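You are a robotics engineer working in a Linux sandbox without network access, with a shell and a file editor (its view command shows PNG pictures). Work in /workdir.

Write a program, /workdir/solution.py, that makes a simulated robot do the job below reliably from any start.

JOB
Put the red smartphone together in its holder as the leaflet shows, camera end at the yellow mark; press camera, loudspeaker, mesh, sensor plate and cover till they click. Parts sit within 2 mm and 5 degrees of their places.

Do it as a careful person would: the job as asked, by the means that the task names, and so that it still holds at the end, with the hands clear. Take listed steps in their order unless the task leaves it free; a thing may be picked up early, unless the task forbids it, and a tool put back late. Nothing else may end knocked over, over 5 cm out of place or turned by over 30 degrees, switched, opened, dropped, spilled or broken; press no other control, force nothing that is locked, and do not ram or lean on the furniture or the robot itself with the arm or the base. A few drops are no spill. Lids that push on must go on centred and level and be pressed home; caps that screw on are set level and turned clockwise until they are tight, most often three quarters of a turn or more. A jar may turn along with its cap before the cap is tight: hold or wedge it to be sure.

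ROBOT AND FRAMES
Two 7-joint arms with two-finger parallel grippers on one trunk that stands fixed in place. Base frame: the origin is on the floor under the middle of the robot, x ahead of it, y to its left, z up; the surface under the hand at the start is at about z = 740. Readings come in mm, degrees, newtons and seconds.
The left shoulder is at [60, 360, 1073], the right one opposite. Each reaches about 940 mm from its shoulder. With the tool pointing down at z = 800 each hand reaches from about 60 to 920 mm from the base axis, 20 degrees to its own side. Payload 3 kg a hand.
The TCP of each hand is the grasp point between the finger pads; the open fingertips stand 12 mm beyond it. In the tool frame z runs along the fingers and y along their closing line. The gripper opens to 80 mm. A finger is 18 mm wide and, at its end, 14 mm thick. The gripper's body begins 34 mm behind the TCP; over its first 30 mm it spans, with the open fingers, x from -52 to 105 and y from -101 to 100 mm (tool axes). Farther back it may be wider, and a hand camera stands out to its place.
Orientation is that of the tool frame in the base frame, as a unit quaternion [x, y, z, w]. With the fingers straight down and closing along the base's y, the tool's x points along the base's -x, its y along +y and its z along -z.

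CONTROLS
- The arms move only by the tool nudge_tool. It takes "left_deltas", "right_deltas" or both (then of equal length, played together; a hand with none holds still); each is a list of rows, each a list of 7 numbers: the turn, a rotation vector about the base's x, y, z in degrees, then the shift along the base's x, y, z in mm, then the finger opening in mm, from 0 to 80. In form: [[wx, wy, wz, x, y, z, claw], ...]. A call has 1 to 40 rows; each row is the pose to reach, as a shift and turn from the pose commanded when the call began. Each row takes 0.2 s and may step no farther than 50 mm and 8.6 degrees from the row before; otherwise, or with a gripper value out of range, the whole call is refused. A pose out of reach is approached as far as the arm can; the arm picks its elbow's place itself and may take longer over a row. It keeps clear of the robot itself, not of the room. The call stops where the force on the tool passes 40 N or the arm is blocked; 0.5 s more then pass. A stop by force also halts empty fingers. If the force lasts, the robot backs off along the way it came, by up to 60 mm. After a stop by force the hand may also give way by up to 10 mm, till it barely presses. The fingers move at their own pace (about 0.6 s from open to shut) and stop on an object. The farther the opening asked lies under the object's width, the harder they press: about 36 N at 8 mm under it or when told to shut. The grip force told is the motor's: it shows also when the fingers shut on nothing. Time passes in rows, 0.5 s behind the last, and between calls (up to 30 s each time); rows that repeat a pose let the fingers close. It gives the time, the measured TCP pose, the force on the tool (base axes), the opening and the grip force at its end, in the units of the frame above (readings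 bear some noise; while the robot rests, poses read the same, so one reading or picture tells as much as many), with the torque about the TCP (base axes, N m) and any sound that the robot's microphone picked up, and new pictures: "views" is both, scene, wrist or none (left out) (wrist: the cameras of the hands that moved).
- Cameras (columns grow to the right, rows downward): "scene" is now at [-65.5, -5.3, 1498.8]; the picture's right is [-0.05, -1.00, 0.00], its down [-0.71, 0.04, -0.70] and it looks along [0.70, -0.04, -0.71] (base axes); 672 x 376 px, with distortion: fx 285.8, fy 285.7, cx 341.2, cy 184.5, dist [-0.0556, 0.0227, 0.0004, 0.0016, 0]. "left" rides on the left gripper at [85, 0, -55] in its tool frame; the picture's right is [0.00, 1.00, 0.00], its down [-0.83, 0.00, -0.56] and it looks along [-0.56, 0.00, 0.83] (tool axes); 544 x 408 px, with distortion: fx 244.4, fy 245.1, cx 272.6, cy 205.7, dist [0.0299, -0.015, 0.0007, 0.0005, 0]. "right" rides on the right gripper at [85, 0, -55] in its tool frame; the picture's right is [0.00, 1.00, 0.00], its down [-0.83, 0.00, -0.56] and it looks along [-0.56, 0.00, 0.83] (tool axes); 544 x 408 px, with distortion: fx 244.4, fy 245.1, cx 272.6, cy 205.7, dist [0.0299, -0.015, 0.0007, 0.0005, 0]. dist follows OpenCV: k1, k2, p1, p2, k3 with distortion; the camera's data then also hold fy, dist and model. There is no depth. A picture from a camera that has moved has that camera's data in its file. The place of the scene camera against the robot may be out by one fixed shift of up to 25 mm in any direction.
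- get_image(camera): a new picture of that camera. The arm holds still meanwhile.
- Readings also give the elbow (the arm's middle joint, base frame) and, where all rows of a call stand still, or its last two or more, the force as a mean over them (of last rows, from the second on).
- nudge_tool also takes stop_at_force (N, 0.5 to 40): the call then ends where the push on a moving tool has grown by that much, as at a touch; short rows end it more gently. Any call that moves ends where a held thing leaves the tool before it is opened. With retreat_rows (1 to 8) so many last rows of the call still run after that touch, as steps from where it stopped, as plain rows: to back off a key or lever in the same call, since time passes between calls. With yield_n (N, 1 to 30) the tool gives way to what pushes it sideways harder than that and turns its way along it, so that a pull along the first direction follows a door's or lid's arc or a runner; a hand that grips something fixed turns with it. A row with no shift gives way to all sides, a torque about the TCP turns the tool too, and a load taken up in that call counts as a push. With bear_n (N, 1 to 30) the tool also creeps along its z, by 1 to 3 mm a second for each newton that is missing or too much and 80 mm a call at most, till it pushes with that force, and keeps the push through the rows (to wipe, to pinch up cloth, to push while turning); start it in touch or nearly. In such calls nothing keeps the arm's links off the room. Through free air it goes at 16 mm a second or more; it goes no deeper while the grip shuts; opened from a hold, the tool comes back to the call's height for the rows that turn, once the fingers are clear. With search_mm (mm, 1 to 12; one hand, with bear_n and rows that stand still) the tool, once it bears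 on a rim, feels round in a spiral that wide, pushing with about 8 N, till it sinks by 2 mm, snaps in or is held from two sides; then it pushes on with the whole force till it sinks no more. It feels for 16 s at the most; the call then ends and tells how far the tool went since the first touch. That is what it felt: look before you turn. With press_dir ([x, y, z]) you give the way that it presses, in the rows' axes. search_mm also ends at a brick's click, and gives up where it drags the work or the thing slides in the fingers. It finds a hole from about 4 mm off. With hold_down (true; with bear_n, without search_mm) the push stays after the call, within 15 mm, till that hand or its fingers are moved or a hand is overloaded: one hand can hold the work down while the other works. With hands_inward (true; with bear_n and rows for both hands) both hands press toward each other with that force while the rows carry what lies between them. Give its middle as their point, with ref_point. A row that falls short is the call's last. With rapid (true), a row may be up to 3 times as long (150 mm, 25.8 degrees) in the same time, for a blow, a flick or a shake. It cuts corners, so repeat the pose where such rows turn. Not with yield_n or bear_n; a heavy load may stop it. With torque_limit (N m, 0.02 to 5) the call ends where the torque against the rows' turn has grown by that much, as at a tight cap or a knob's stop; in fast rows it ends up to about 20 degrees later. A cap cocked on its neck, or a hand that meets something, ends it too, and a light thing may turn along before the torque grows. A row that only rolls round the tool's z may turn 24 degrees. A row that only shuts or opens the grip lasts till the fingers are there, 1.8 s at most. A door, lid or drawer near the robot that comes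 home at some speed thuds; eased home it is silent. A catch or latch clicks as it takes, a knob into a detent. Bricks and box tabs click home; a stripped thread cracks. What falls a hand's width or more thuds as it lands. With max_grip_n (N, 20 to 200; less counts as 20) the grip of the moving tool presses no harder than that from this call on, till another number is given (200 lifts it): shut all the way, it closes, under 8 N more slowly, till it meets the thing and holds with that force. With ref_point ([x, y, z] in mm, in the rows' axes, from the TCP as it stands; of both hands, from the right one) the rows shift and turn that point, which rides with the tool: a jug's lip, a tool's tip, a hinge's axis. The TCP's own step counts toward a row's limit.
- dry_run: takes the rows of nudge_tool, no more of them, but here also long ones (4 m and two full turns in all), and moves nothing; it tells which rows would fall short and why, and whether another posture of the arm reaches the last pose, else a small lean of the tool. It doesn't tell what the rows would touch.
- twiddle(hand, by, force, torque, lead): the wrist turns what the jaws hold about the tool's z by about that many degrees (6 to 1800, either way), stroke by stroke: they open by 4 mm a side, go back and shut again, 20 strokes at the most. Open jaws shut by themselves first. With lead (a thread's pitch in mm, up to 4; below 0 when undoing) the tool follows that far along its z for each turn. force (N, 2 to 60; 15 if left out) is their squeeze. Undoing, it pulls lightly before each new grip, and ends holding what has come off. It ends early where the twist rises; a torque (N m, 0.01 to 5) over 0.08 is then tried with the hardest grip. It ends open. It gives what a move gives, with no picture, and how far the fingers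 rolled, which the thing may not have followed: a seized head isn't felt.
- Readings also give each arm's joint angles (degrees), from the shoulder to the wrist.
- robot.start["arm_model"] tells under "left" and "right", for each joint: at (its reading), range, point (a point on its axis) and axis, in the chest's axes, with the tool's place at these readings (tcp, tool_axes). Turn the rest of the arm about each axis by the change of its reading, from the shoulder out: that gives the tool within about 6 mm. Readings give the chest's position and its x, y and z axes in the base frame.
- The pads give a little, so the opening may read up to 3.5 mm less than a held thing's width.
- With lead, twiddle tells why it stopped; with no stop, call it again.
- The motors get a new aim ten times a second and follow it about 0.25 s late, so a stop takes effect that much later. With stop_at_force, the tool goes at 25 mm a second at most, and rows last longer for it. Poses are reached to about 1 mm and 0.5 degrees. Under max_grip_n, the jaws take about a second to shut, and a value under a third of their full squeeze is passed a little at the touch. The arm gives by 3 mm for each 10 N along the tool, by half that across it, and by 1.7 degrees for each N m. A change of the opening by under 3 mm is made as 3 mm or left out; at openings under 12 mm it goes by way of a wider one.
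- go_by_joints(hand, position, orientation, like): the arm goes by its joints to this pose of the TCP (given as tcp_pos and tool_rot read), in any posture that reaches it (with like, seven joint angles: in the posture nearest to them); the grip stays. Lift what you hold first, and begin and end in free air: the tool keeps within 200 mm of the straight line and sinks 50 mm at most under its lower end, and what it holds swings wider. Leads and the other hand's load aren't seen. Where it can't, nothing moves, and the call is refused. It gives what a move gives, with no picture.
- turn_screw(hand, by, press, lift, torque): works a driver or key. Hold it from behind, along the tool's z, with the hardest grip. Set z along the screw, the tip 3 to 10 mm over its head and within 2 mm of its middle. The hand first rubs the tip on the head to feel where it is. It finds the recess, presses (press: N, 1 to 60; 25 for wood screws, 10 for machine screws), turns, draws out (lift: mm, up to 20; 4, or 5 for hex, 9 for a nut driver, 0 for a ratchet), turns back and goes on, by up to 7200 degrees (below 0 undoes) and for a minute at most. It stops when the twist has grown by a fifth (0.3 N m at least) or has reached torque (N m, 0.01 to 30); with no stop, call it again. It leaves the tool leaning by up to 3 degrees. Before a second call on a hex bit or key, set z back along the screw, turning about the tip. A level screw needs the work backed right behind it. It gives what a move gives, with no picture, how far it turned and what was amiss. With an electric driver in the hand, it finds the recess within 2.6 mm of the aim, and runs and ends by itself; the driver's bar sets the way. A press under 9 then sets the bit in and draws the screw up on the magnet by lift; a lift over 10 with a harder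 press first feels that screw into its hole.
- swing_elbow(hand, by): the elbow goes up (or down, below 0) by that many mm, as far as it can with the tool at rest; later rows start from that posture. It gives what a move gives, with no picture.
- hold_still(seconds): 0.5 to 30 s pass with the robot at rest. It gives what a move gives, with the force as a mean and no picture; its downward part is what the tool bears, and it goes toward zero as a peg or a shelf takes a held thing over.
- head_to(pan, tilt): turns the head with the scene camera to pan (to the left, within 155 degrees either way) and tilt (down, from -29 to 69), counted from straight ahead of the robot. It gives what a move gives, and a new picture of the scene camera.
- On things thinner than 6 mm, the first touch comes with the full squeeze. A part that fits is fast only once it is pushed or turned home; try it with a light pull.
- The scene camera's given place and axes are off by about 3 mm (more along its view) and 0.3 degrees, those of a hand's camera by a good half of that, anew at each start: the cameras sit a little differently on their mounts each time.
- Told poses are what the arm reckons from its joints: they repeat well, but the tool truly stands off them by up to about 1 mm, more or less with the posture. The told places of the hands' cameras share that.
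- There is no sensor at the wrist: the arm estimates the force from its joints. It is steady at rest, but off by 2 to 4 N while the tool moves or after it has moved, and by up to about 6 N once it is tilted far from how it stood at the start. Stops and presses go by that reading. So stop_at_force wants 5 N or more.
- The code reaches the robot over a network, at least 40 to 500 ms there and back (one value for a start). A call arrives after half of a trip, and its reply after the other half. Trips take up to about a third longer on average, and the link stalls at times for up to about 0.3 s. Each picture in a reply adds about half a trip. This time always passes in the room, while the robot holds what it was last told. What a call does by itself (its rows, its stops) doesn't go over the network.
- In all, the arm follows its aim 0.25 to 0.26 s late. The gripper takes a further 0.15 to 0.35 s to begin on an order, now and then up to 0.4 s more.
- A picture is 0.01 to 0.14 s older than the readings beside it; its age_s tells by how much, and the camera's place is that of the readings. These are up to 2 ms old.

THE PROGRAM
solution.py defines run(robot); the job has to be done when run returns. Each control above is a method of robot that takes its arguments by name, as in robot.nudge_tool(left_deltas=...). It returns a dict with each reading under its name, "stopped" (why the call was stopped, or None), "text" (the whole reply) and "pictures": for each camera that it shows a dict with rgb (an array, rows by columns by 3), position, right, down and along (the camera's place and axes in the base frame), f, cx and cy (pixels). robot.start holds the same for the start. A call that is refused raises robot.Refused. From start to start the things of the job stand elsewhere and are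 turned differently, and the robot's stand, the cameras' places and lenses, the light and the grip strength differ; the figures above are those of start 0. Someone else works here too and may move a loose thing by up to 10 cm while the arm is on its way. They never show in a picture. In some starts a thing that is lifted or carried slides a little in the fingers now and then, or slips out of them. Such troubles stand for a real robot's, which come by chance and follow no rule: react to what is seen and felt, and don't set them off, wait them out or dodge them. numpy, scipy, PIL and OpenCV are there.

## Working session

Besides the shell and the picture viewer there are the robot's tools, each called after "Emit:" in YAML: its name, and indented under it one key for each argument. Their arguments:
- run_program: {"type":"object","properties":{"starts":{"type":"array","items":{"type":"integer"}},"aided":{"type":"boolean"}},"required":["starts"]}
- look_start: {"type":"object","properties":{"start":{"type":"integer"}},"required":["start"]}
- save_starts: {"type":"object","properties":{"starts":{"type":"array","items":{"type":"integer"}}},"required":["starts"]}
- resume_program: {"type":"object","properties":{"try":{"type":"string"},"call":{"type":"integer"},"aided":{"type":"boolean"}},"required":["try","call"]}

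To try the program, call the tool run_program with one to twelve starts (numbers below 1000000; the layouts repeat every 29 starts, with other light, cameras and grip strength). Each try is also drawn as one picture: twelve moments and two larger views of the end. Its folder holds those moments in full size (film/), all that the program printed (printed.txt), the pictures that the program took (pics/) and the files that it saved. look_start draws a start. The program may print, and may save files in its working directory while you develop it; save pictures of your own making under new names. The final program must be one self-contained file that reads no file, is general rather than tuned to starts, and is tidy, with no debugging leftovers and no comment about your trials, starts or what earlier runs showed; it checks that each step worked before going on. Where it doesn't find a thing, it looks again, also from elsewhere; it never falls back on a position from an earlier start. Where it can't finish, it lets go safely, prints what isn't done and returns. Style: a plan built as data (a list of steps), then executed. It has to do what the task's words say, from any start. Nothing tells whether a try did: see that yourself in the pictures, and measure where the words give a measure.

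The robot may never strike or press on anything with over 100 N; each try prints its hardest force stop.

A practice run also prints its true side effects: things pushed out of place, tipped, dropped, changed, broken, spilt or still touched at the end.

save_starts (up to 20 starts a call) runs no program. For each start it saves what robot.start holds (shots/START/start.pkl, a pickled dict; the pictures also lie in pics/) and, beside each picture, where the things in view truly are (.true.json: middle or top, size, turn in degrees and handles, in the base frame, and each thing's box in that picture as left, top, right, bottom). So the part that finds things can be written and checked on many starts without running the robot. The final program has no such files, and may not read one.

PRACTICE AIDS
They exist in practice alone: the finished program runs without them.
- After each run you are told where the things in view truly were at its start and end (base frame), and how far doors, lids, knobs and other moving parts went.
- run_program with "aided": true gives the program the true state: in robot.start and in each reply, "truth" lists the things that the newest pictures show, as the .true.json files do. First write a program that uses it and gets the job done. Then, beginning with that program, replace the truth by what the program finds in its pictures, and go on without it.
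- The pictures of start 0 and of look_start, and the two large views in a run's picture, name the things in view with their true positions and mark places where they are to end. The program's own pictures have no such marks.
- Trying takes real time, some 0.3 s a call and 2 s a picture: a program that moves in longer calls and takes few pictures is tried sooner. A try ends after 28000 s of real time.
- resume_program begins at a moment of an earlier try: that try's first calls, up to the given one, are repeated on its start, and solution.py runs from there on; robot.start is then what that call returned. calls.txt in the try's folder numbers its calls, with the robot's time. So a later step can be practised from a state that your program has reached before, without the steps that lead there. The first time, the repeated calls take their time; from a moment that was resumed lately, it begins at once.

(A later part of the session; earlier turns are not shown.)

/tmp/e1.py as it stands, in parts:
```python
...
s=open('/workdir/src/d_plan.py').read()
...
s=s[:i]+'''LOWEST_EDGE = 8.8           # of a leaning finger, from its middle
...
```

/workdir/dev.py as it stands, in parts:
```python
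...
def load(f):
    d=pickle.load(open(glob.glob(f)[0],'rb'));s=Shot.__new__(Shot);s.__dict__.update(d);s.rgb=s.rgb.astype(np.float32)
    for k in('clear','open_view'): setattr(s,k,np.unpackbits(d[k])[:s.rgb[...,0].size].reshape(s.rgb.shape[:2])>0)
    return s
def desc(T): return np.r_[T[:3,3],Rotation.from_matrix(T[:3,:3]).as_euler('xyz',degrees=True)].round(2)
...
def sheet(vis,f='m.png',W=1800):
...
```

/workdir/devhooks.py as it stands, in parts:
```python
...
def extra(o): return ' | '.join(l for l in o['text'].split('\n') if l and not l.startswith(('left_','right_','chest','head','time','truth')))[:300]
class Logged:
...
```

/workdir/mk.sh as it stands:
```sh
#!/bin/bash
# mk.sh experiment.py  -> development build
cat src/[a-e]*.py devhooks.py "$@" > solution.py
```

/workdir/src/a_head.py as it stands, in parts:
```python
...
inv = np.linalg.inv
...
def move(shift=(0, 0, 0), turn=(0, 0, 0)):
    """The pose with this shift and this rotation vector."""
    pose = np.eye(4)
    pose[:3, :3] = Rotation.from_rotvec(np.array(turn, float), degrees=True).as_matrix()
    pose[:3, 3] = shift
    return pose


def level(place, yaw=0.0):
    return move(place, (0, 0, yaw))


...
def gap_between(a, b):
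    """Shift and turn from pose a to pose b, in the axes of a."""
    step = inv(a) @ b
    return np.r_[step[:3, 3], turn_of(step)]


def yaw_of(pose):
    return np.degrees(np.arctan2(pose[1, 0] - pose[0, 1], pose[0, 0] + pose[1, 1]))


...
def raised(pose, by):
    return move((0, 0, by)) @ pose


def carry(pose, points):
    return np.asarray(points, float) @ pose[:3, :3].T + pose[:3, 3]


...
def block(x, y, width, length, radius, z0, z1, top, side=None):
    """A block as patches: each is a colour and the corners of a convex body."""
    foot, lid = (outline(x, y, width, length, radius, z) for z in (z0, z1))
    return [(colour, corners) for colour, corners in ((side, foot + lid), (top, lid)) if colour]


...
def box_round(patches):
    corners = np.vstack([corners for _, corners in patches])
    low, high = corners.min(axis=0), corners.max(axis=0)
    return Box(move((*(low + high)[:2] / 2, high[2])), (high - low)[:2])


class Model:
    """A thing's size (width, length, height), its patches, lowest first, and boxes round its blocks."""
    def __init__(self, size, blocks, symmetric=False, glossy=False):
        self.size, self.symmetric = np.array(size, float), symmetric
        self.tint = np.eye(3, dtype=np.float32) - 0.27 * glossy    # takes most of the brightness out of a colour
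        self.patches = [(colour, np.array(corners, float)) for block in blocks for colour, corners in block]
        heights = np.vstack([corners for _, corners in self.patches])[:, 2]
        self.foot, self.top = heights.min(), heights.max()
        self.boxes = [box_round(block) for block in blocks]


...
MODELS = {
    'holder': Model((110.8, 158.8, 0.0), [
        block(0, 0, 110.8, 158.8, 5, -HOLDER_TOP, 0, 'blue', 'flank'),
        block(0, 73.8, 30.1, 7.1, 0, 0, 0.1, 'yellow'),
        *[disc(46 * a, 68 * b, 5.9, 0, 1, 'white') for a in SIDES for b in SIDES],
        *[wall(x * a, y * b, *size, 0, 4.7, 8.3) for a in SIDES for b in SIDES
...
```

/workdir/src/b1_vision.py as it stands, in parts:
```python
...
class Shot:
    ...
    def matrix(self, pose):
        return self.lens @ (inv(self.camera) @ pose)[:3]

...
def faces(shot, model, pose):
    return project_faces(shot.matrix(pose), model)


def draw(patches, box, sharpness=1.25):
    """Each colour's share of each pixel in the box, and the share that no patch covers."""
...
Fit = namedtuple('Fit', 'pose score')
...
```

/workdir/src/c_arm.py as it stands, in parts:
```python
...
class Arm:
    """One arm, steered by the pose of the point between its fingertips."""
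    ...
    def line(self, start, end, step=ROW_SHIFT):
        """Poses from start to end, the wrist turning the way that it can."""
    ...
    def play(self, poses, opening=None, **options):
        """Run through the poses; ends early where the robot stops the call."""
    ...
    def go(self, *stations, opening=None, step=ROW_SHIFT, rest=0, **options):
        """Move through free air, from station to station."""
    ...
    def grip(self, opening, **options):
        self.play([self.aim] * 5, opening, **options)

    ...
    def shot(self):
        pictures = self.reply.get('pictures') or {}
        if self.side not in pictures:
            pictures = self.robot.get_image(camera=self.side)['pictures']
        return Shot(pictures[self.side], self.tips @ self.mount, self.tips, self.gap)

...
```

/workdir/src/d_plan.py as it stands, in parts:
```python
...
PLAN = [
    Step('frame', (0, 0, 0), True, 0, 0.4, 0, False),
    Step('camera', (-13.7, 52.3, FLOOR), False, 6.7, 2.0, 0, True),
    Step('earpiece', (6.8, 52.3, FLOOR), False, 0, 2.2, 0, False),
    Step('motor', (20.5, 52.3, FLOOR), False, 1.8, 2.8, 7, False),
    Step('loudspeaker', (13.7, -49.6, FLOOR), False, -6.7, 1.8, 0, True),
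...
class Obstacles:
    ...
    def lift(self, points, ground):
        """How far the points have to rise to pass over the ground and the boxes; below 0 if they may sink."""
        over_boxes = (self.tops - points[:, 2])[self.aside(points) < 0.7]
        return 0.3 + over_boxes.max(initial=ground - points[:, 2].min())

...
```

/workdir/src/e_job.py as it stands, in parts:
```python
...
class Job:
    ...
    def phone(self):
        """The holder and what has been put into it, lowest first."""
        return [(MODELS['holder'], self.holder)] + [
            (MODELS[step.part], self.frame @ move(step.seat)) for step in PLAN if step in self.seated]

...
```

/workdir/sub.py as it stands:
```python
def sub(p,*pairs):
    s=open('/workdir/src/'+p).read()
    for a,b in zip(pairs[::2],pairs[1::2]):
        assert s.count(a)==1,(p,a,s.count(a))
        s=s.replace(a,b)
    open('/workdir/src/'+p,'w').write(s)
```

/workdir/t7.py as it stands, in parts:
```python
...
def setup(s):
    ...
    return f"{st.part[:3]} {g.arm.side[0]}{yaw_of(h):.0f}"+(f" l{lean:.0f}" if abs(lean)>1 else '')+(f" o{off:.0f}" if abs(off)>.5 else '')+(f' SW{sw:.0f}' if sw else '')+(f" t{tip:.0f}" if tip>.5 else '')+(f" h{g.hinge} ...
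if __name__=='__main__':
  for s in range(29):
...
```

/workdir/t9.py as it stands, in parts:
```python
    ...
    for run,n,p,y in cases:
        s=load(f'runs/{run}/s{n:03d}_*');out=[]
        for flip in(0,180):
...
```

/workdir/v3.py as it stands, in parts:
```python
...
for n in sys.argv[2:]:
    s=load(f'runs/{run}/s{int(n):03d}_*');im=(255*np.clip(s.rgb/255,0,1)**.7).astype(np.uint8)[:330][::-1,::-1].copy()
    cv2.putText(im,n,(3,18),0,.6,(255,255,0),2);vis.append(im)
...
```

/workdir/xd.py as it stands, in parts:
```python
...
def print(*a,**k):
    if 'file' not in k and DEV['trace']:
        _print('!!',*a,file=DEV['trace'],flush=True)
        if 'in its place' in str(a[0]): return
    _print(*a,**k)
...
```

```bash
cd /workdir; cat > f.sh <<'E'
#!/bin/bash
# f.sh run part lines [extra-exclude]
sed -n "/===== $2/,\$p" runs/$1/trace.txt | grep -v "spot\|phone\|sighted\|turned${4:+\|$4}" | sed 's/  */ /g; s/\.0\([],]\)/\1/g; s/\. / /g; s/\.\]/]/g' | cut -c1-150 | head -$3
E
chmod +x f.sh; ./f.sh 023_start30 motor 45 'SITS\|true-held'; echo; ./f.sh 023_start32 earpiece 60 'SITS\|true-held' | tail -50; for r in 30 32; do grep -A4 DROP runs/023_start$r/trace.txt | grep 'DROP\|\[s' | awk '/DROP/{printf "%s ",$0;n=0;next} n++==0{print}' | sed 's/  */ /g'; done
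```

```text
#127 ===== motor real 159
#127 lead [ 638.08 -232.15 750 0 0 80 ] 0
#128 [s052] ([638, -232, 752], -96, 0, [750, 755])
#128 above right [ 1.8 0 2.8 0 0 180 ] 27 7 [ 637.71 -232.49 751.69 5.85 -3.32 86.21] 0.69
#129 [s053] ([638, -232, 752], -96, 0, [750, 755])
#129 both [ 638.53 -232.37 750.46 2.75 2.02 -95.74] 0.68 lift [0.18 0.31]
#132 at grip right [ 1.8 -0 2.8 0 0 180 ] 0 27 7 True [-0.34 0.34 -0.24 0.09 -0.24 0.05]
#133 gap 11.9
#133 [s054] ([639, -232, 753], -96, 0, [751, 756])
#133 held [ 0.01 -0.01 1.11 -0 0.8 -0 ] 0.42
#135 [s055] ([796, 10, 780], -90, 10, [776, 783])
#136 DROP at [798.7, -52.9, 778.8]
!! motor: the right arm stopped in row 0: the held thing left the tool; trying again
#139 lead [800.4 -51.7 754 0 0 -89.85] 0
#140 [s056] ([801, -18, 765], -62, 0, [762, 767])
#140 above right [ 1.8 0 2.8 0 0 180 ] 18 7 [800.08 -50.93 754.01 10.15 10.1 -91.31] -1.34
#141 [s057] ([801, -18, 765], -62, 0, [762, 767])
#142 [s058] ([801, -18, 765], -62, 0, [762, 767])
#143 [s059] ([801, -18, 765], -62, 0, [762, 767])
#144 [s060] ([801, -18, 765], -62, 0, [762, 767])
#146 [s061] ([801, -18, 765], -62, 0, [762, 767])
#147 [s062] ([801, -18, 765], -62, 0, [762, 767])
#148 [s063] ([801, -18, 765], -62, 0, [762, 767])
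#149 [s064] ([801, -18, 765], -62, 0, [762, 767])
#149 lead [ 790.34 -238.33 750 0 0 80 ] 0
#151 [s065] ([801, -18, 765], -62, 0, [762, 767])
#151 above right None 0 None [ 787.55 -238.46 758.01 7.05 -0.83 85.16] 0.58
#152 [s066] ([801, -18, 765], -62, 0, [762, 767])
#152 both [ 792.43 -239.02 748.59 7.91 0.15 -93.95] 0.49 lift [0.01 0.88]
#152 drag [-24.67 -4.08 0 ]
#156 lead [ 767.76 -243.09 748.59 0 0 -93.96] 0
#157 [s067] ([801, -18, 765], -62, 0, [762, 767])
#157 above right [ 0 -3.36 0.3 0 0 90 ] 24 None [ 776.41 -241.07 757.18 -1.8 -1.95 85.28] 0.59
#158 [s068] ([801, -18, 765], -62, 0, [762, 767])
#158 both [ 780.79 -241.48 748.7 -1.68 1.18 -94.63] 0.47 lift [0.11 0.19]
#158 drag [-23.39 8.82 0 ]
#162 lead [ 757.4 -232.66 748.7 0 0 -94.62] 0
#163 [s069] ([801, -18, 765], -62, 0, [762, 767])
#163 above right [-0 8.4 0.3 0 0 90 ] 24 None [ 769.48 -239.31 755.78 -3.9 0.68 85.99] 0.6
#164 [s070] ([801, -18, 765], -62, 0, [762, 767])
#164 above right [ 1.8 0 2.8 0 0 180 ] 27 7 [ 772.54 -241.26 754.45 12.1 -22 89.95] 0.61
#165 [s071] ([801, -18, 765], -62, 0, [762, 767])
#165 both [ 775.14 -239.94 745.82 12.12 11.83 -88.75] 0.48 lift [1.07 1.32]
#167 at grip right [ 0 -8.4 0.3 0 0 90 ] 0 24 None False [-0 -0.23 -6.46 0.34 0.46 -0.01]
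!! motor: the fingers did not get down beside it; trying again

#106 DROP at [796.1, 5.5, 792.8]
!! earpiece: the left arm stopped in row 0: the held thing left the tool; trying again
#109 lead [797.93 4.8 754 0 0 -89.32] 0
#110 [s041] ([795, 6, 742], -105, 180, [740, 745])
#110 above left [ -0 -0.06 2.23 -0 -10 -0 ] 27 0 [797.93 4.8 754 0 0 -89.32] 0
#111 [s042] ([795, 6, 742], -105, 180, [740, 745])
#112 [s043] ([795, 6, 742], -105, 180, [740, 745])
#113 [s044] ([795, 6, 742], -105, 180, [740, 745])
#114 [s045] ([795, 6, 742], -105, 180, [740, 745])
#116 [s046] ([795, 6, 742], -105, 180, [740, 745])
#117 [s047] ([795, 6, 742], -105, 180, [740, 745])
#118 [s048] ([795, 6, 742], -105, 180, [740, 745])
#119 [s049] ([795, 6, 742], -105, 180, [740, 745])
#119 lead [ 716.69 -148.52 750 0 0 80 ] 0
#120 [s050] ([795, 6, 742], -105, 180, [740, 745])
#120 above right None 0 None [ 718.03 -148.31 745.22 15.84 -1.34 86.72] 0.26
#121 [s051] ([795, 6, 742], -105, 180, [740, 745])
#121 both [ 716.32 -148.43 750.28 -24.31 -0.58 -92.69] 0.28 lift [0.06 2.63]
#123 at grip right [ 0 -0 8.31 0 0 90 ] 0 25 None True [ 0.01 -0.65 0.15 -0.12 0.23 -0.18]
#124 gap 0.0
!! earpiece: the fingers closed to 0.0 mm on it; trying again
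#126 lead [ 716.32 -148.43 750.28 -24.31 0 -92.82] 0
#128 [s052] ([795, 6, 742], -105, 180, [740, 745])
#128 above right [ 0 -0 8.31 0 0 -90 ] 25 None [ 714.8 -149.67 745.12 16.04 10.08 89.87] 0.22
#129 [s053] ([795, 6, 742], -105, 180, [740, 745])
#129 both [ 716.9 -149.56 749.07 -3.92 -5.21 -92.44] 0.23 lift [0.52 0.44]
#129 drag [-23.81 -7.63 0 ]
#134 lead [ 693.09 -157.19 749.07 0 0 -92.62] 0
#135 [s054] ([795, 6, 742], -105, 180, [740, 745])
#135 above right [ 0 -3.36 0.3 0 0 90 ] 25 None [ 693.09 -157.19 749.07 0 0 -92.62] 0
#136 [s055] ([795, 6, 742], -105, 180, [740, 745])
#137 [s056] ([795, 6, 742], -105, 180, [740, 745])
#138 [s057] ([795, 6, 742], -105, 180, [740, 745])
#139 [s058] ([795, 6, 742], -105, 180, [740, 745])
#141 [s059] ([795, 6, 742], -105, 180, [740, 745])
#142 [s060] ([795, 6, 742], -105, 180, [740, 745])
#143 [s061] ([795, 6, 742], -105, 180, [740, 745])
#144 [s062] ([795, 6, 742], -105, 180, [740, 745])
#144 lead [ 709.69 -150.52 750 0 0 90 ] 0
#146 [s063] ([795, 6, 742], -105, 180, [740, 745])
#146 above right None 0 None [ 712.05 -148.73 743.29 11.14 -12.83 87.75] 0.21
#147 [s064] ([795, 6, 742], -105, 180, [740, 745])
#147 both [ 709.78 -148.94 750.88 -2.26 6.08 -92.75] 0.22 lift [0.6 0.25]
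#147 drag [-24.45 5.2 0 ]
#151 lead [ 685.33 -143.74 750.88 0 0 -92.63] 0
#152 [s065] ([795, 6, 742], -105, 180, [740, 745])
#152 above right [ 0 3.36 2.74 0 -15 90 ] 25 None [ 685.33 -143.74 750.88 0 0 -92.63] 0
#153 [s066] ([795, 6, 742], -105, 180, [740, 745])
#154 [s067] ([795, 6, 742], -105, 180, [740, 745])
#155 [s068] ([795, 6, 742], -105, 180, [740, 745])
#26 DROP at [751.5, -32.6, 788.3] #31 [s017] ([747.0, -16.0, 759.0], -92.0, 10, [752.0, 767.0])
#73 DROP at [798.2, -23.1, 777.7] #77 [s031] ([801.0, -16.0, 760.0], -90.0, 0, [756.0, 763.0])
#92 DROP at [715.1, -171.8, 787.0] #96 [s036] ([689.0, -235.0, 752.0], -91.0, 0, [750.0, 755.0])
#136 DROP at [798.7, -52.9, 778.8] #140 [s056] ([801.0, -18.0, 765.0], -62.0, 0, [762.0, 767.0])
#236 DROP at [698.2, -37.5, 776.6] #240 [s092] ([698.0, -44.0, 759.0], -91.0, 0, [756.0, 761.0])
#253 DROP at [694.3, 12.3, 793.0] #257 [s097] ([673.0, -65.0, 753.0], -91.0, 0, [752.0, 755.0])
#297 DROP at [632.4, -30.8, 785.3] #301 [s110] ([650.0, -75.0, 749.0], -93.0, 92, [740.0, 758.0])
#367 DROP at [779.5, -30.1, 777.3] #371 [s165] ([780.0, -31.0, 757.0], -90.0, 0, [755.0, 759.0])
#381 DROP at [824.1, -33.5, 805.5] #385 [s170] ([859.0, -33.0, 742.0], -51.0, 180, [740.0, 745.0])
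#457 DROP at [736.9, -30.5, 774.0] #460 [s225] ([738.0, -30.0, 758.0], -90.0, 0, [755.0, 761.0])
#468 DROP at [702.1, 44.9, 790.9] #472 [s230] ([709.0, 69.0, 752.0], 110.0, 9, [743.0, 762.0])
#25 DROP at [707.3, 173.5, 786.0] #29 [s017] ([683.0, 233.0, 749.0], -90.0, 8, [743.0, 755.0])
#61 DROP at [796.8, 31.7, 791.7] #65 [s030] ([741.0, -13.0, 743.0], -93.0, 0, [740.0, 747.0])
#106 DROP at [796.1, 5.5, 792.8] #110 [s041] ([795.0, 6.0, 742.0], -105.0, 180, [740.0, 745.0])
#227 DROP at [717.0, -52.2, 790.8] #231 [s095] ([654.0, -86.0, 745.0], -93.0, 0, [743.0, 748.0])
#269 DROP at [698.1, 64.2, 776.7] #273 [s116] ([698.0, 57.0, 759.0], -89.0, 0, [756.0, 761.0])
#288 DROP at [693.8, 56.7, 778.0] #291 [s123] ([693.0, 57.0, 762.0], -90.0, 0, [760.0, 763.0])
#307 DROP at [697.8, 31.9, 792.1] #311 [s128] ([679.0, -14.0, 742.0], -86.0, 0, [740.0, 744.0])
#352 DROP at [717.6, 70.2, 786.2] #357 [s147] ([721.0, 70.0, 757.0], -91.0, 0, [755.0, 759.0])
#395 DROP at [726.7, -76.4, 792.8] #399 [s160] ([691.0, -130.0, 749.0], -118.0, 9, [743.0, 756.0])
#443 DROP at [737.5, 70.7, 774.1] #446 [s175] ([738.0, 70.0, 758.0], -91.0, 0, [755.0, 761.0])
#455 DROP at [636.4, 54.4, 789.6] #459 [s181] ([612.0, 51.0, 751.0], 64.0, 6, [740.0, 763.0])
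```

```bash
cd /workdir; cat > v5.py <<'E'
from dev import *
import sys
vis=[]
for a in sys.argv[1:]:
    run,n=a.split(':');s=load(f'runs/{run}/s{int(n):03d}_*');im=(255*np.clip(s.rgb/255,0,1)**.7).astype(np.uint8)[:330][::-1,::-1].copy()
    cv2.putText(im,n,(3,18),0,.6,(255,255,0),2);vis.append(im)
sheet(vis,W=1700)
E
python v5.py 023_start30:56 023_start30:110 023_start30:170 023_start32:41 023_start30:171 023_start32:43; grep -n -B6 -A8 "row 3 (left" runs/023_start32/trace.txt | grep -v 'spot\|phone' | sed 's/  */ /g' | cut -c1-140; grep -n "left the tool" runs/023_start32/log.txt runs/019_start5/log.txt runs/016_start5/log.txt | sed 's/  */ /g' | cut -c1-420
```

```text
662-#358 SITS? [ 0.93 -58.32 0.25 0. 0. -1.31] proud 0.25
663-#363 at grip left [-0. 0. 1.85 0. 0. 90. ] 0 62 0 True [-0.01 -0.16 -0.26 0. -0.11 -0.33]
664-#364 gap 46.8
665-#364 [s149] ([721.0, 70.0, 757.0], -91.0, 0, [755.0, 759.0])
666-#364 true-held [-0.96 0.18 -1.64] tilt 0 exp 0.0
667-#364 held [ 0.05 0. -1.31 -0.64 -0. 0. ] 0.69
668:!! main board: the left arm stopped in row 3 (left hand): the held thing left the tool; trying again
669-#368 lead [721.7 70.05 754. 0. 0. -91.15] 0
670-#369 [s150] ([722.0, 72.0, 757.0], -91.0, 0, [755.0, 759.0])
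672-#369 above left None 0 None [722.15 72.14 754.03 -0.04 1.2 -90.85] 0.52
673-#370 [s151] ([722.0, 72.0, 757.0], -91.0, 0, [755.0, 759.0])
675-#370 turned 0.04
676-#370 both [721.63 71.99 755.68 -0.75 -0.11 -91.15] 0.64 lift [0.05 0.14]
runs/023_start32/log.txt:365:#365 nudge_tool left t=898.7 real=517/0.7 (3, array([-0., -0., 0., 0., 0., 6., 0.])) {} at [721.7, 70.0, 776.5] F [-0.5, 0.2, -0.6] w 37.8 0.2 left joints allow a turn about the tool's z of: [250.0, -120.0] | stopped in row 3 (left hand): the held thing left the tool; the commanded pose is now the measured one
runs/019_start5/log.txt:25:#25 nudge_tool left t=65.7 real=55/2.5 (13, array([ -0.05, -0.53, 11.95, 43.9 , -205.05, 20.07, 0. ])) {'views': 'wrist'} at [747.5, 20.0, 788.4] F [-1.0, 1.6, 1.6] w 44.1 0.2 left joints allow a turn about the tool's z of: [250.0, -100.0] | stopped in row 13 (left hand): the held thing left the tool; the commanded pose is now the measured one
runs/016_start5/log.txt:81:#81 nudge_tool left t=169.0 real=83/1.2 (9, array([ -0.51, -14.38, 6.39, 187.28, 128.12, 23.9 , 0. ])) {'views': 'wrist'} at [787.8, -58.1, 794.7] F [-0.8, 1.6, 0.5] w 0.0 0.1 left joints allow a turn about the tool's z of: [160.0, -180.0] | stopped in row 9 (left hand): the held thing left the tool; the commanded pose is now the measured one
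```

View /workdir/m.png

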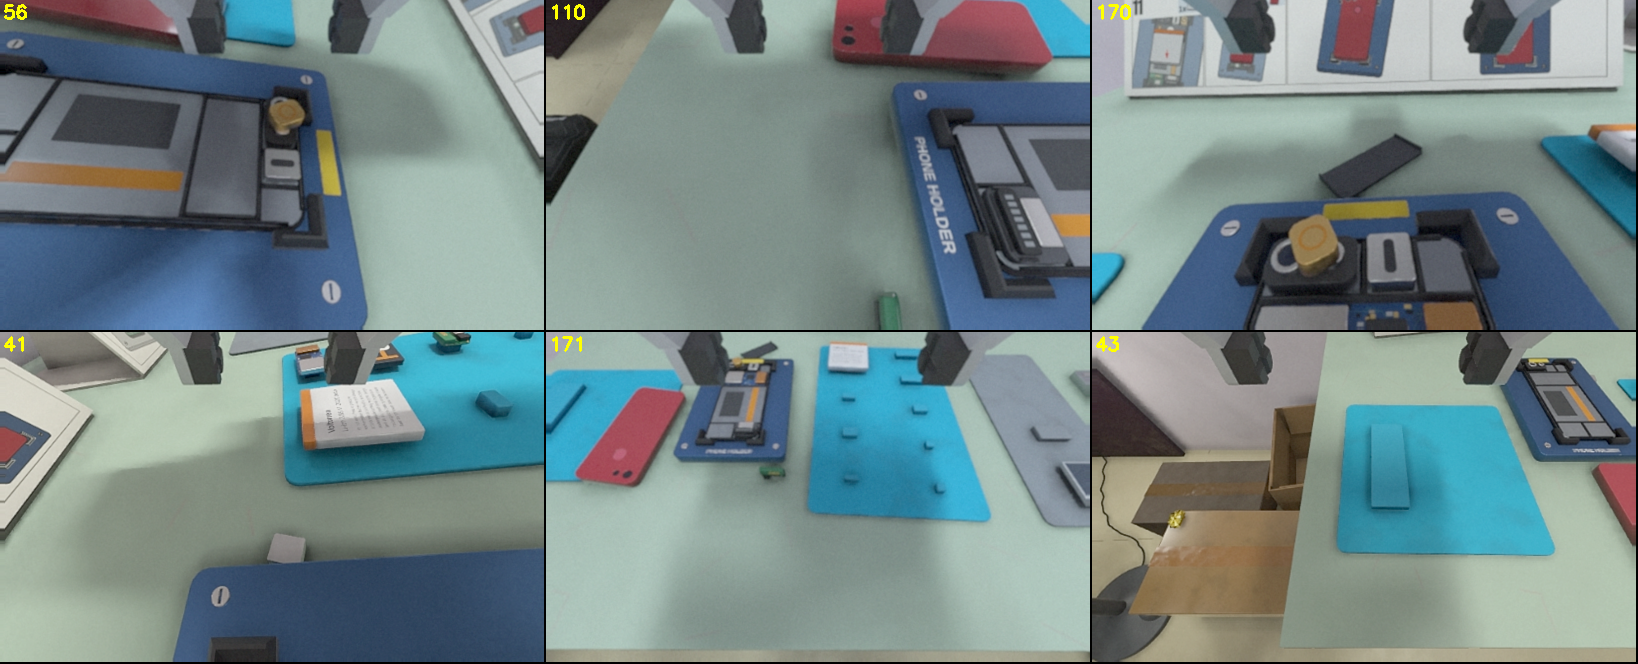

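```bash
cd /workdir; cat > st2.py <<'E'
import re,glob,sys,collections,numpy as np
S=collections.defaultdict(list)
for f in sum((glob.glob(f'runs/{a}*/trace.txt') for a in sys.argv[1:]),[]):
    part=None;t=None
    for l in open(f):
        if '=====' in l: part=l.split('===== ')[1].split(' real')[0]
        m=re.search(r'\[s\d+\] \(\[(.*?)\]',l)
        if m: t=np.array(eval(m.group(1)))
        m=re.search(r'(above|both).*\[([^\]]*)\] (-?[\d.]+)( lift.*)?$',re.sub(r' lift.*','',l))
        if m and t is not None:
            p=np.array(m.group(2).split(),float);ok=np.linalg.norm(p[:2]-t[:2])<4
            S[part,m.group(1),'ok' if ok else 'WRONG','hi' if t[2]>753.5 else 'lo'].append(float(m.group(3)))
for k in sorted(S):
    v=np.sort(S[k])
    if k[2]=='ok': print(k,len(v),v[:3],np.median(v).round(2))
    elif v[-1]>0.15: print(k,len(v),v[-4:])
E
python st2.py 019 023
cat > x8.py <<'E'

def run(robot):
    robot=Logged(robot)
    L,R=Arm(robot,'left'),Arm(robot,'right')
    L.go(L.rest);R.go(R.rest)
    t=robot.truth['earpiece'];P=level((*t['centre'][:2],750),t['yaw'])
    hold=level((0,-10.3,0.5),90)
    R.go(raised(P@hold,30),opening=30);R.go(P@hold,step=5,rest=2);R.grip(0,max_grip_n=20);print('gap',R.gap);R.go(raised(R.aim,30),step=8)
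    for roll in (0,):
        A=move((600,0,900),(90,0,0))@level((0,0,0),roll)
        part=A@inv(hold)
        B=part@move((0,0,5),(0,180,0))@level((0,10.8,-3),-90)
        print(desc(A),A[:3,2],desc(B),B[:3,2],B[:3,0])
        R.go(level((560,-60,900)),A)
        print('R',R.reply['right_joint angles'],R.reply['right_elbow'])
        L.go(level((560,150,900)),B@move((0,0,50)),opening=30,views='both')
        print('L',L.reply['left_joint angles'],L.reply['left_elbow'])
        L.play(L.line(L.aim,B,5),stop_at_force=10,views='both');print(L.reply['stopped'],gap_between(B,L.tips),extra(L.reply))
        L.grip(0,max_grip_n=20,views='both');print('gap',L.gap,L.reply['left_ft_force'],L.reply['right_ft_force'])
        R.grip(30);R.go(A@move((0,0,50)),step=10,views='both');print('gap',L.gap,robot.truth['earpiece']['centre'],robot.truth['earpiece']['tilt'])
        R.go(level((560,-200,900)),R.rest)
        L.go(level((560,-60,900),yaw_of(B)),level((560,-60,760)),views='both')
        L.play(L.line(L.aim,raised(L.aim,-22),2),stop_at_force=6);L.grip(30);L.go(raised(L.aim,40),views='both');print(robot.truth['earpiece'])
E
./mk.sh x8.py
```

```text
('battery', 'above', 'ok', 'hi') 6 [0.29 0.29 0.32] 0.32
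('battery', 'above', 'ok', 'lo') 4 [0.4  0.47 0.49] 0.48
('battery', 'both', 'ok', 'hi') 6 [0.25 0.28 0.3 ] 0.3
('battery', 'both', 'ok', 'lo') 4 [0.4  0.46 0.49] 0.48
('camera', 'above', 'WRONG', 'lo') 1 [0.66]
('camera', 'above', 'ok', 'hi') 5 [0.82 0.84 0.85] 0.85
('camera', 'above', 'ok', 'lo') 6 [0.81 0.83 0.84] 0.84
('camera', 'both', 'ok', 'hi') 5 [0.8  0.8  0.82] 0.82
('camera', 'both', 'ok', 'lo') 6 [0.78 0.8  0.81] 0.82
('cover', 'above', 'WRONG', 'hi') 4 [0.36 0.37 0.37 0.38]
('cover', 'above', 'WRONG', 'lo') 4 [0.34 0.36 0.39 0.41]
('cover', 'above', 'ok', 'hi') 7 [0.55 0.69 0.69] 0.7
('cover', 'above', 'ok', 'lo') 15 [0.56 0.65 0.66] 0.7
('cover', 'both', 'WRONG', 'hi') 4 [0.36 0.37 0.37 0.37]
('cover', 'both', 'WRONG', 'lo') 4 [0.4  0.44 0.46 0.5 ]
('cover', 'both', 'ok', 'hi') 7 [0.64 0.65 0.65] 0.66
('cover', 'both', 'ok', 'lo') 12 [0.55 0.64 0.66] 0.7
('earpiece', 'above', 'WRONG', 'lo') 15 [0.33 0.36 0.36 0.37]
('earpiece', 'above', 'ok', 'hi') 6 [0.8  0.81 0.82] 0.83
('earpiece', 'above', 'ok', 'lo') 7 [0.   0.73 0.73] 0.74
('earpiece', 'both', 'WRONG', 'lo') 11 [0.3  0.31 0.32 0.34]
('earpiece', 'both', 'ok', 'hi') 6 [0.7  0.82 0.84] 0.84
('earpiece', 'both', 'ok', 'lo') 6 [0.74 0.74 0.8 ] 0.81
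('frame', 'above', 'ok', 'hi') 9 [0.65 0.72 0.8 ] 0.82
('frame', 'above', 'ok', 'lo') 10 [0.76 0.77 0.78] 0.79
('frame', 'both', 'ok', 'hi') 8 [0.7  0.74 0.77] 0.79
('frame', 'both', 'ok', 'lo') 9 [0.7  0.75 0.76] 0.78
('loudspeaker', 'above', 'ok', 'hi') 5 [0.47 0.57 0.61] 0.61
('loudspeaker', 'above', 'ok', 'lo') 5 [0.58 0.65 0.67] 0.67
('loudspeaker', 'both', 'ok', 'hi') 5 [0.63 0.67 0.75] 0.75
('loudspeaker', 'both', 'ok', 'lo') 5 [0.66 0.72 0.76] 0.76
('main board', 'above', 'ok', 'hi') 7 [0.43 0.52 0.52] 0.53
('main board', 'above', 'ok', 'lo') 8 [0.5  0.5  0.56] 0.7
('main board', 'both', 'ok', 'hi') 7 [0.53 0.6  0.61] 0.62
('main board', 'both', 'ok', 'lo') 7 [0.53 0.54 0.59] 0.61
('mesh', 'above', 'WRONG', 'lo') 1 [0.36]
('mesh', 'above', 'ok', 'hi') 5 [0.68 0.8  0.85] 0.85
('mesh', 'above', 'ok', 'lo') 8 [0.74 0.77 0.83] 0.84
('mesh', 'both', 'ok', 'hi') 5 [0.64 0.74 0.75] 0.75
('mesh', 'both', 'ok', 'lo') 7 [0.57 0.74 0.81] 0.82
('motor', 'above', 'WRONG', 'hi') 13 [0.58 0.59 0.6  0.61]
('motor', 'above', 'WRONG', 'lo') 2 [0.   0.46]
('motor', 'above', 'ok', 'hi') 6 [0.72 0.72 0.74] 0.74
('motor', 'above', 'ok', 'lo') 7 [0.69 0.7  0.73] 0.73
('motor', 'both', 'WRONG', 'hi') 11 [0.52 0.52 0.52 0.53]
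('motor', 'both', 'ok', 'hi') 6 [0.54 0.56 0.7 ] 0.71
('motor', 'both', 'ok', 'lo') 6 [0.68 0.71 0.77] 0.78
('port board', 'above', 'ok', 'hi') 6 [0.63 0.64 0.66] 0.66
('port board', 'above', 'ok', 'lo') 6 [0.65 0.7  0.71] 0.71
('port board', 'both', 'ok', 'hi') 6 [0.58 0.67 0.68] 0.68
('port board', 'both', 'ok', 'lo') 6 [0.66 0.72 0.75] 0.75
('sensor plate', 'above', 'ok', 'hi') 6 [0.82 0.83 0.86] 0.86
('sensor plate', 'above', 'ok', 'lo') 16 [0. 0. 0.] 0.45
('sensor plate', 'both', 'ok', 'hi') 6 [0.78 0.79 0.81] 0.82
('sensor plate', 'both', 'ok', 'lo') 6 [0.81 0.81 0.82] 0.82
```

Emit:
run_program:
  starts: [0]
  aided: true

```text
start 0: the program crashed; ended at 28 s after 11 calls; force stops 0; side effects: rp earpiece is still touched; picture: runs/024_start0/film.png
truly, at the start (base frame, mm): compact phone frame middle [814.0, 185.0, 752.0], turned -95.0 degrees; earpiece middle [643.0, -254.0, 752.0], turned -87.0 degrees; vibration motor middle [593.0, -254.0, 752.0], turned -93.0 degrees; charging port board middle [695.0, -254.0, 752.0], turned -93.0 degrees; small main board middle [801.0, -255.0, 752.0], turned -88.0 degrees; compact battery middle [785.0, -173.0, 753.0], turned -92.0 degrees; twin camera middle [711.0, -172.0, 753.0], turned -94.0 degrees; loudspeaker middle [655.0, -172.0, 752.0], turned -87.0 degrees; slotted speaker mesh middle [599.0, -172.0, 751.0], turned -90.0 degrees; fingerprint sensor plate middle [747.0, -255.0, 750.0], turned -92.0 degrees; compact back cover middle [630.0, 78.0, 745.0], turned 35.0 degrees; new small screen middle [640.0, -370.0, 752.0], turned -90.0 degrees; parts mat middle [728.0, -370.0, 745.0], turned -90.0 degrees; parts mat middle [695.0, -214.0, 745.0], turned -90.0 degrees;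 keypad middle [712.0, -505.0, 762.0], turned -90.0 degrees; front cover middle [738.0, -505.0, 760.0], turned -90.0 degrees
truly, at the end (base frame, mm): compact phone frame middle [814.0, 185.0, 752.0], turned -95.0 degrees; earpiece middle [610.0, -3.0, 900.0], turned 116.0 degrees; vibration motor middle [593.0, -254.0, 752.0], turned -93.0 degrees; charging port board middle [695.0, -254.0, 752.0], turned -93.0 degrees; small main board middle [801.0, -255.0, 752.0], turned -88.0 degrees; compact battery middle [785.0, -173.0, 753.0], turned -92.0 degrees; twin camera middle [711.0, -172.0, 753.0], turned -94.0 degrees; loudspeaker middle [655.0, -172.0, 752.0], turned -87.0 degrees; slotted speaker mesh middle [599.0, -172.0, 751.0], turned -90.0 degrees; fingerprint sensor plate middle [747.0, -255.0, 750.0], turned -92.0 degrees; compact back cover middle [630.0, 78.0, 745.0], turned 35.0 degrees; parts mat middle [809.0, 141.0, 745.0], turned -97.0 degrees; parts mat middle [695.0, -214.0, 745.0], turned -90.0 degrees; new small screen middle [640.0, -370.0, 752.0], turned -90.0 degrees; parts mat middle [728.0, -370.0, 745.0], turned -90.0 degrees; leaflet middle [1049.0, -45.0, 873.0], turned -81.0 degrees
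gap 10.4
[600.   0. 900.  90.   0.   0.] [ 0. -1.  0.] [621.1  -7.5 900.   90.    0.  180. ] [ 0.  1. -0.] [-1.  0.  0.]
R [-15.6, 44.5, 35.2, 112.6, 88.8, 63.8, -63.4] [332.1, -387.0, 1250.9]
Traceback (most recent call last):
  File "solution.py", line 1333, in run
    L.go(level((560,150,900)),B@move((0,0,50)),opening=30,views='both')
    ~~~~^^^^^^^^^^^^^^^^^^^^^^^^^^^^^^^^^^^^^^^^^^^^^^^^^^^^^^^^^^^^^^^
  File "solution.py", line 622, in go
    raise Trouble(f'the {self.side} arm fell short')
<run_path>.Trouble: the left arm fell short
```

```bash
cd /workdir; sed -i 's/@level((0,10.8,-3),-90)/@level((0,10.8,-3),90)/' x8.py; ./mk.sh x8.py
```

```text
(no output)
```

Emit:
run_program:
  starts: [0]
  aided: true

```text
start 0: the program ran to its end; ended at 47 s after 18 calls; force stops 0; side effects: none; picture: runs/025_start0/film.png
truly, at the start (base frame, mm): compact phone frame middle [814.0, 185.0, 752.0], turned -95.0 degrees; earpiece middle [643.0, -254.0, 752.0], turned -87.0 degrees; vibration motor middle [593.0, -254.0, 752.0], turned -93.0 degrees; charging port board middle [695.0, -254.0, 752.0], turned -93.0 degrees; small main board middle [801.0, -255.0, 752.0], turned -88.0 degrees; compact battery middle [785.0, -173.0, 753.0], turned -92.0 degrees; twin camera middle [711.0, -172.0, 753.0], turned -94.0 degrees; loudspeaker middle [655.0, -172.0, 752.0], turned -87.0 degrees; slotted speaker mesh middle [599.0, -172.0, 751.0], turned -90.0 degrees; fingerprint sensor plate middle [747.0, -255.0, 750.0], turned -92.0 degrees; compact back cover middle [630.0, 78.0, 745.0], turned 35.0 degrees; new small screen middle [640.0, -370.0, 752.0], turned -90.0 degrees; parts mat middle [728.0, -370.0, 745.0], turned -90.0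 degrees; parts mat middle [695.0, -214.0, 745.0], turned -90.0 degrees; keypad middle [712.0, -505.0, 762.0], turned -90.0 degrees; front cover middle [738.0, -505.0, 760.0], turned -90.0 degrees
truly, at the end (base frame, mm): compact phone frame middle [814.0, 185.0, 752.0], turned -95.0 degrees; earpiece middle [548.0, -60.0, 742.0], turned 90.0 degrees; vibration motor middle [593.0, -254.0, 752.0], turned -93.0 degrees; charging port board middle [695.0, -254.0, 752.0], turned -93.0 degrees; small main board middle [801.0, -255.0, 752.0], turned -88.0 degrees; compact battery middle [785.0, -173.0, 753.0], turned -92.0 degrees; twin camera middle [711.0, -172.0, 753.0], turned -94.0 degrees; loudspeaker middle [655.0, -172.0, 752.0], turned -87.0 degrees; slotted speaker mesh middle [599.0, -172.0, 751.0], turned -90.0 degrees; fingerprint sensor plate middle [747.0, -255.0, 750.0], turned -92.0 degrees; compact back cover middle [630.0, 78.0, 745.0], turned 35.0 degrees; parts mat middle [695.0, -214.0, 745.0], turned -90.0 degrees; new small screen middle [640.0, -370.0, 752.0], turned -90.0 degrees; keypad middle [712.0, -505.0, 762.0], turned -90.0 degrees; parts mat middle [809.0, 141.0, 745.0], turned -97.0 degrees; front cover middle [738.0, -505.0, 760.0], turned -90.0 degrees
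gap 10.4
[600.   0. 900.  90.   0.   0.] [ 0. -1.  0.] [621.1  -7.5 900.  -90.   -0.    0. ] [ 0.  1. -0.] [1. 0. 0.]
R [-16.5, 44.9, 36.3, 112.7, 88.3, 63.1, -63.7] [333.1, -390.0, 1249.9]
L [-20.3, 45.8, 35.3, 110.8, 83.0, 65.8, -60.5] [333.1, 410.1, 1244.8]
None [-0.73 -0.3  -0.6   0.    0.16  0.  ] left joints allow a turn about the tool's z of: [150.0, -180.0]
gap 10.8 [1.0, 1.2, 1.7] [3.1, 2.3, -0.3]
gap 10.8 [610.0, -3.0, 900.0] 90
{'name': 'earpiece', 'centre': [548.0, -60.0, 742.0], 'size': [11.0, 13.0, 5.0], 'yaw': 90.0, 'tilt': 180, 'foot_top_z': [740.0, 745.0]}
```

```bash
cd /workdir; cat > /tmp/e2.py <<'E'
import sys; sys.path.insert(0,'/workdir')
from sub import sub
sub('a_head.py',
'''        self.boxes = [box_round(block) for block in blocks]
''','''        self.blocks, self.boxes = blocks, [box_round(block) for block in blocks]
        self.roll, self.upright = 0, np.eye(4)

    @cache
    def rolled(self, roll):
        """The thing on its side (90) or on its back (180), with its long side along y."""
        turn = move(turn=(0, roll, 0)) @ level((0, 0, 0), 90 * (self.size[0] > self.size[1]))
        size = np.abs(turn[:3, :3] @ self.size)
        upright = raised(turn @ move((0, 0, -self.size[2] / 2)), size[2] / 2)
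        blocks = []
        for patches in self.blocks:
            if np.ptp(np.array(patches[0][1])[:, 2]) > 0:
                body = carry(upright, patches[0][1])
                blocks.append([(patches[0][0], body), (patches[-1][0], body[body[:, 2] > body[:, 2].max() - 0.4])])
        other = Model(size, sorted(blocks, key=lambda block: block[1][1][:, 2].max()))
        other.roll, other.upright = roll, upright
        return other
''')
s=open('/workdir/src/b2_spot.py').read()
s+='''

def surprises(shot, things, height, count=4):
    """Places in the level plane at which the picture shows neither bare ground nor the known things."""
    image = cv2.GaussianBlur(shot.rgb, (0, 0), 0.8)
    expected = cv2.medianBlur(np.clip(image, 0, 255).astype(np.uint8), 71).astype(np.float32)
    for model, pose in things:
        shares, rest = draw(faces(shot, model, pose), (0, 0, *image.shape[1::-1]))
        expected *= rest[..., None]
        for share in shares.values():
            if share.max() > 0.01:
                expected += share[..., None] * np.median(image[share > 0.8 * share.max()], axis=0)
    change = np.log((image + 15) / (expected + 15))
    odd = np.linalg.norm(change - 0.8 * change.mean(axis=2, keepdims=True), axis=2) * shot.clear   # shadows count little
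    odd = cv2.GaussianBlur(cv2.erode(np.minimum(odd, 0.5), np.ones((3, 3))), (0, 0), 4)
    to_plane, found = inv(shot.matrix(move((0, 0, height)))[:, [0, 1, 3]]), []
    for _ in range(count):
        row, column = map(int, np.unravel_index(odd.argmax(), odd.shape))
        place = to_plane @ (column, row, 1)
        found.append(Fit(move((*place[:2] / place[2], height)), float(odd[row, column])))
        cv2.circle(odd, (column, row), 25, 0, -1)
    return found
'''
open('/workdir/src/b2_spot.py','w').write(s)
E
python /tmp/e2.py; cat > t11.py <<'E'
from dev import *
from t7 import setup
def case(run,lay,part,shots,truth,missing=()):
    J=setup(lay);k=[s.part for s in PLAN].index(part);J.seated={s for s in PLAN[:k] if s.part not in missing}
    things=J.phone()+[(MODELS[s.part],J.sightings[s.part][0]) for s in PLAN[k+1:]]
    vis=[]
    for n in shots:
        s=load(f'runs/{run}/s{n:03d}_*')
        src=open('src/b2_spot.py').read();src=src[src.index('def surprises'):].replace("    to_plane, found","    DBG.append(odd.copy())\n    to_plane, found");g=dict(globals());g['DBG']=D=[];exec(src,g)
        L=g['surprises'](s,things,747,5)
        print(n,[(tuple(l.pose[:2,3].round().astype(int).tolist()),round(l.score,2),*(['HIT'] if np.linalg.norm(l.pose[:2,3]-truth)<20 else [])) for l in L])
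        im=(255*np.clip(s.rgb/255,0,1)**.7);im=0.45*im;im[...,0]+=D[0]*900;vis.append(np.clip(im,0,255).astype(np.uint8)[:330][::-1,::-1][::1,::1].copy())
    return vis
if __name__=='__main__':
  V=[]
  V+=[case('023_start30',1,'motor',range(56,65),(801,-18))[i] for i in (0,1,4)]
  V+=[case('023_start30',1,'port board',range(110,119),(650,-75),['motor'])[i] for i in (1,4)]
  V+=[case('023_start30',1,'sensor plate',range(170,179),(859,-33),['motor','port board'])[i] for i in (1,)]
  V+=[case('023_start32',3,'earpiece',range(41,50),(795,6))[i] for i in (0,5,8)]
  sheet(V,W=1700)
E
sed -i 's/  V+=\[case(\(.*\))\[i\] for i in \(.*\)\]/  v=case(\1);V+=[v[i] for i in \2]/' t11.py; time python t11.py
```

```text
56 [((789, 41), 0.49), ((824, 212), 0.48), ((804, 40), 0.48), ((1056, 143), 0.47), ((811, -3), 0.44, 'HIT')]
57 [((728, -101), 0.5), ((770, -102), 0.5), ((693, -101), 0.5), ((787, 122), 0.49), ((617, -259), 0.49)]
58 [((685, -104), 0.5), ((719, -105), 0.49), ((624, -125), 0.49), ((1087, -110), 0.49), ((755, -105), 0.49)]
59 [((691, -104), 0.5), ((708, -104), 0.5), ((726, -104), 0.5), ((748, -105), 0.5), ((773, -106), 0.5)]
60 [((791, 71), 0.5), ((730, -102), 0.5), ((753, -103), 0.5), ((709, -102), 0.5), ((850, -203), 0.49)]
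61 [((654, 219), 0.49), ((789, 103), 0.49), ((1060, -40), 0.49), ((791, 71), 0.48), ((701, -100), 0.48)]
62 [((723, 268), 0.49), ((652, 118), 0.48), ((652, 224), 0.48), ((788, 222), 0.47), ((1130, -100), 0.46)]
63 [((795, 71), 0.49), ((756, 244), 0.49), ((733, 243), 0.49), ((651, 228), 0.47), ((1087, 36), 0.47)]
64 [((792, 71), 0.5), ((702, -99), 0.5), ((721, -100), 0.49), ((743, -100), 0.49), ((767, -101), 0.49)]
110 [((773, 41), 0.5), ((652, 135), 0.47), ((519, 1), 0.45), ((800, 128), 0.42), ((673, 238), 0.42)]
111 [((739, -101), 0.5), ((701, -100), 0.5), ((787, 122), 0.49), ((616, -259), 0.49), ((1092, 2), 0.49)]
112 [((685, -103), 0.49), ((718, -104), 0.49), ((622, -123), 0.49), ((755, -104), 0.49), ((657, -103), 0.49)]
113 [((691, -103), 0.5), ((710, -104), 0.5), ((731, -104), 0.5), ((752, -105), 0.5), ((776, -105), 0.5)]
114 [((791, 72), 0.5), ((741, -101), 0.5), ((720, -101), 0.5), ((765, -103), 0.5), ((775, -229), 0.5)]
115 [((654, 219), 0.49), ((791, 103), 0.49), ((1061, -39), 0.48), ((674, -98), 0.48), ((791, 69), 0.48)]
116 [((724, 269), 0.49), ((654, 118), 0.48), ((653, 224), 0.48), ((789, 223), 0.47), ((1132, -101), 0.46)]
117 [((793, 72), 0.49), ((754, 245), 0.49), ((731, 244), 0.48), ((651, 228), 0.47), ((672, 40), 0.47)]
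118 [((792, 71), 0.5), ((704, -99), 0.5), ((758, -101), 0.5), ((734, -100), 0.49), ((784, -101), 0.49)]
170 [((817, -11), 0.5), ((856, -122), 0.5), ((808, 56), 0.5), ((1149, -12), 0.49), ((1240, -56), 0.46)]
171 [((730, -101), 0.5), ((694, -100), 0.5), ((788, 122), 0.49), ((772, -102), 0.49), ((615, -259), 0.49)]
172 [((685, -104), 0.5), ((719, -104), 0.5), ((622, -124), 0.49), ((756, -105), 0.49), ((657, -103), 0.49)]
173 [((692, -104), 0.5), ((709, -104), 0.5), ((728, -105), 0.5), ((749, -105), 0.5), ((774, -106), 0.5)]
174 [((791, 71), 0.5), ((723, -102), 0.5), ((749, -103), 0.5), ((774, -102), 0.5), ((997, -147), 0.49)]
175 [((655, 220), 0.49), ((1067, -41), 0.49), ((791, 103), 0.49), ((789, 70), 0.48), ((676, -98), 0.48)]
176 [((724, 268), 0.49), ((653, 118), 0.48), ((654, 225), 0.48), ((789, 222), 0.47), ((1133, -101), 0.46)]
177 [((793, 72), 0.49), ((755, 245), 0.49), ((731, 244), 0.49), ((651, 228), 0.47), ((672, 40), 0.47)]
178 [((792, 71), 0.5), ((698, -99), 0.5), ((719, -99), 0.49), ((756, -100), 0.49), ((781, -101), 0.49)]
41 [((788, -32), 0.5), ((785, -122), 0.49), ((789, -51), 0.48), ((788, -88), 0.48), ((979, -72), 0.44)]
42 [((1109, 26), 0.49), ((587, 310), 0.49), ((721, -2), 0.48), ((583, 153), 0.47), ((673, 135), 0.47)]
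43 [((584, 158), 0.49), ((756, 148), 0.49), ((656, 138), 0.48), ((586, 316), 0.47), ((729, 311), 0.47)]
44 [((672, 139), 0.49), ((686, 139), 0.49), ((750, 141), 0.49), ((703, 139), 0.48), ((738, 313), 0.47)]
45 [((741, -33), 0.49), ((777, -34), 0.49), ((711, 135), 0.49), ((1024, 159), 0.49), ((693, 135), 0.49)]
46 [((541, -176), 0.5), ((1057, 80), 0.49), ((1107, -71), 0.49), ((755, 143), 0.47), ((542, -32), 0.47)]
47 [((543, -37), 0.49), ((1094, -32), 0.49), ((754, -179), 0.49), ((773, -108), 0.48), ((540, -180), 0.48)]
48 [((1157, -312), 0.5), ((753, -382), 0.49), ((782, -103), 0.49), ((777, -183), 0.47), ((747, -183), 0.46)]
49 [((780, -111), 0.5), ((1024, -68), 0.49), ((1098, 92), 0.49), ((1102, -75), 0.47), ((730, -33), 0.47)]
real	0m5.263s
user	0m5.080s
sys	0m0.128s
```

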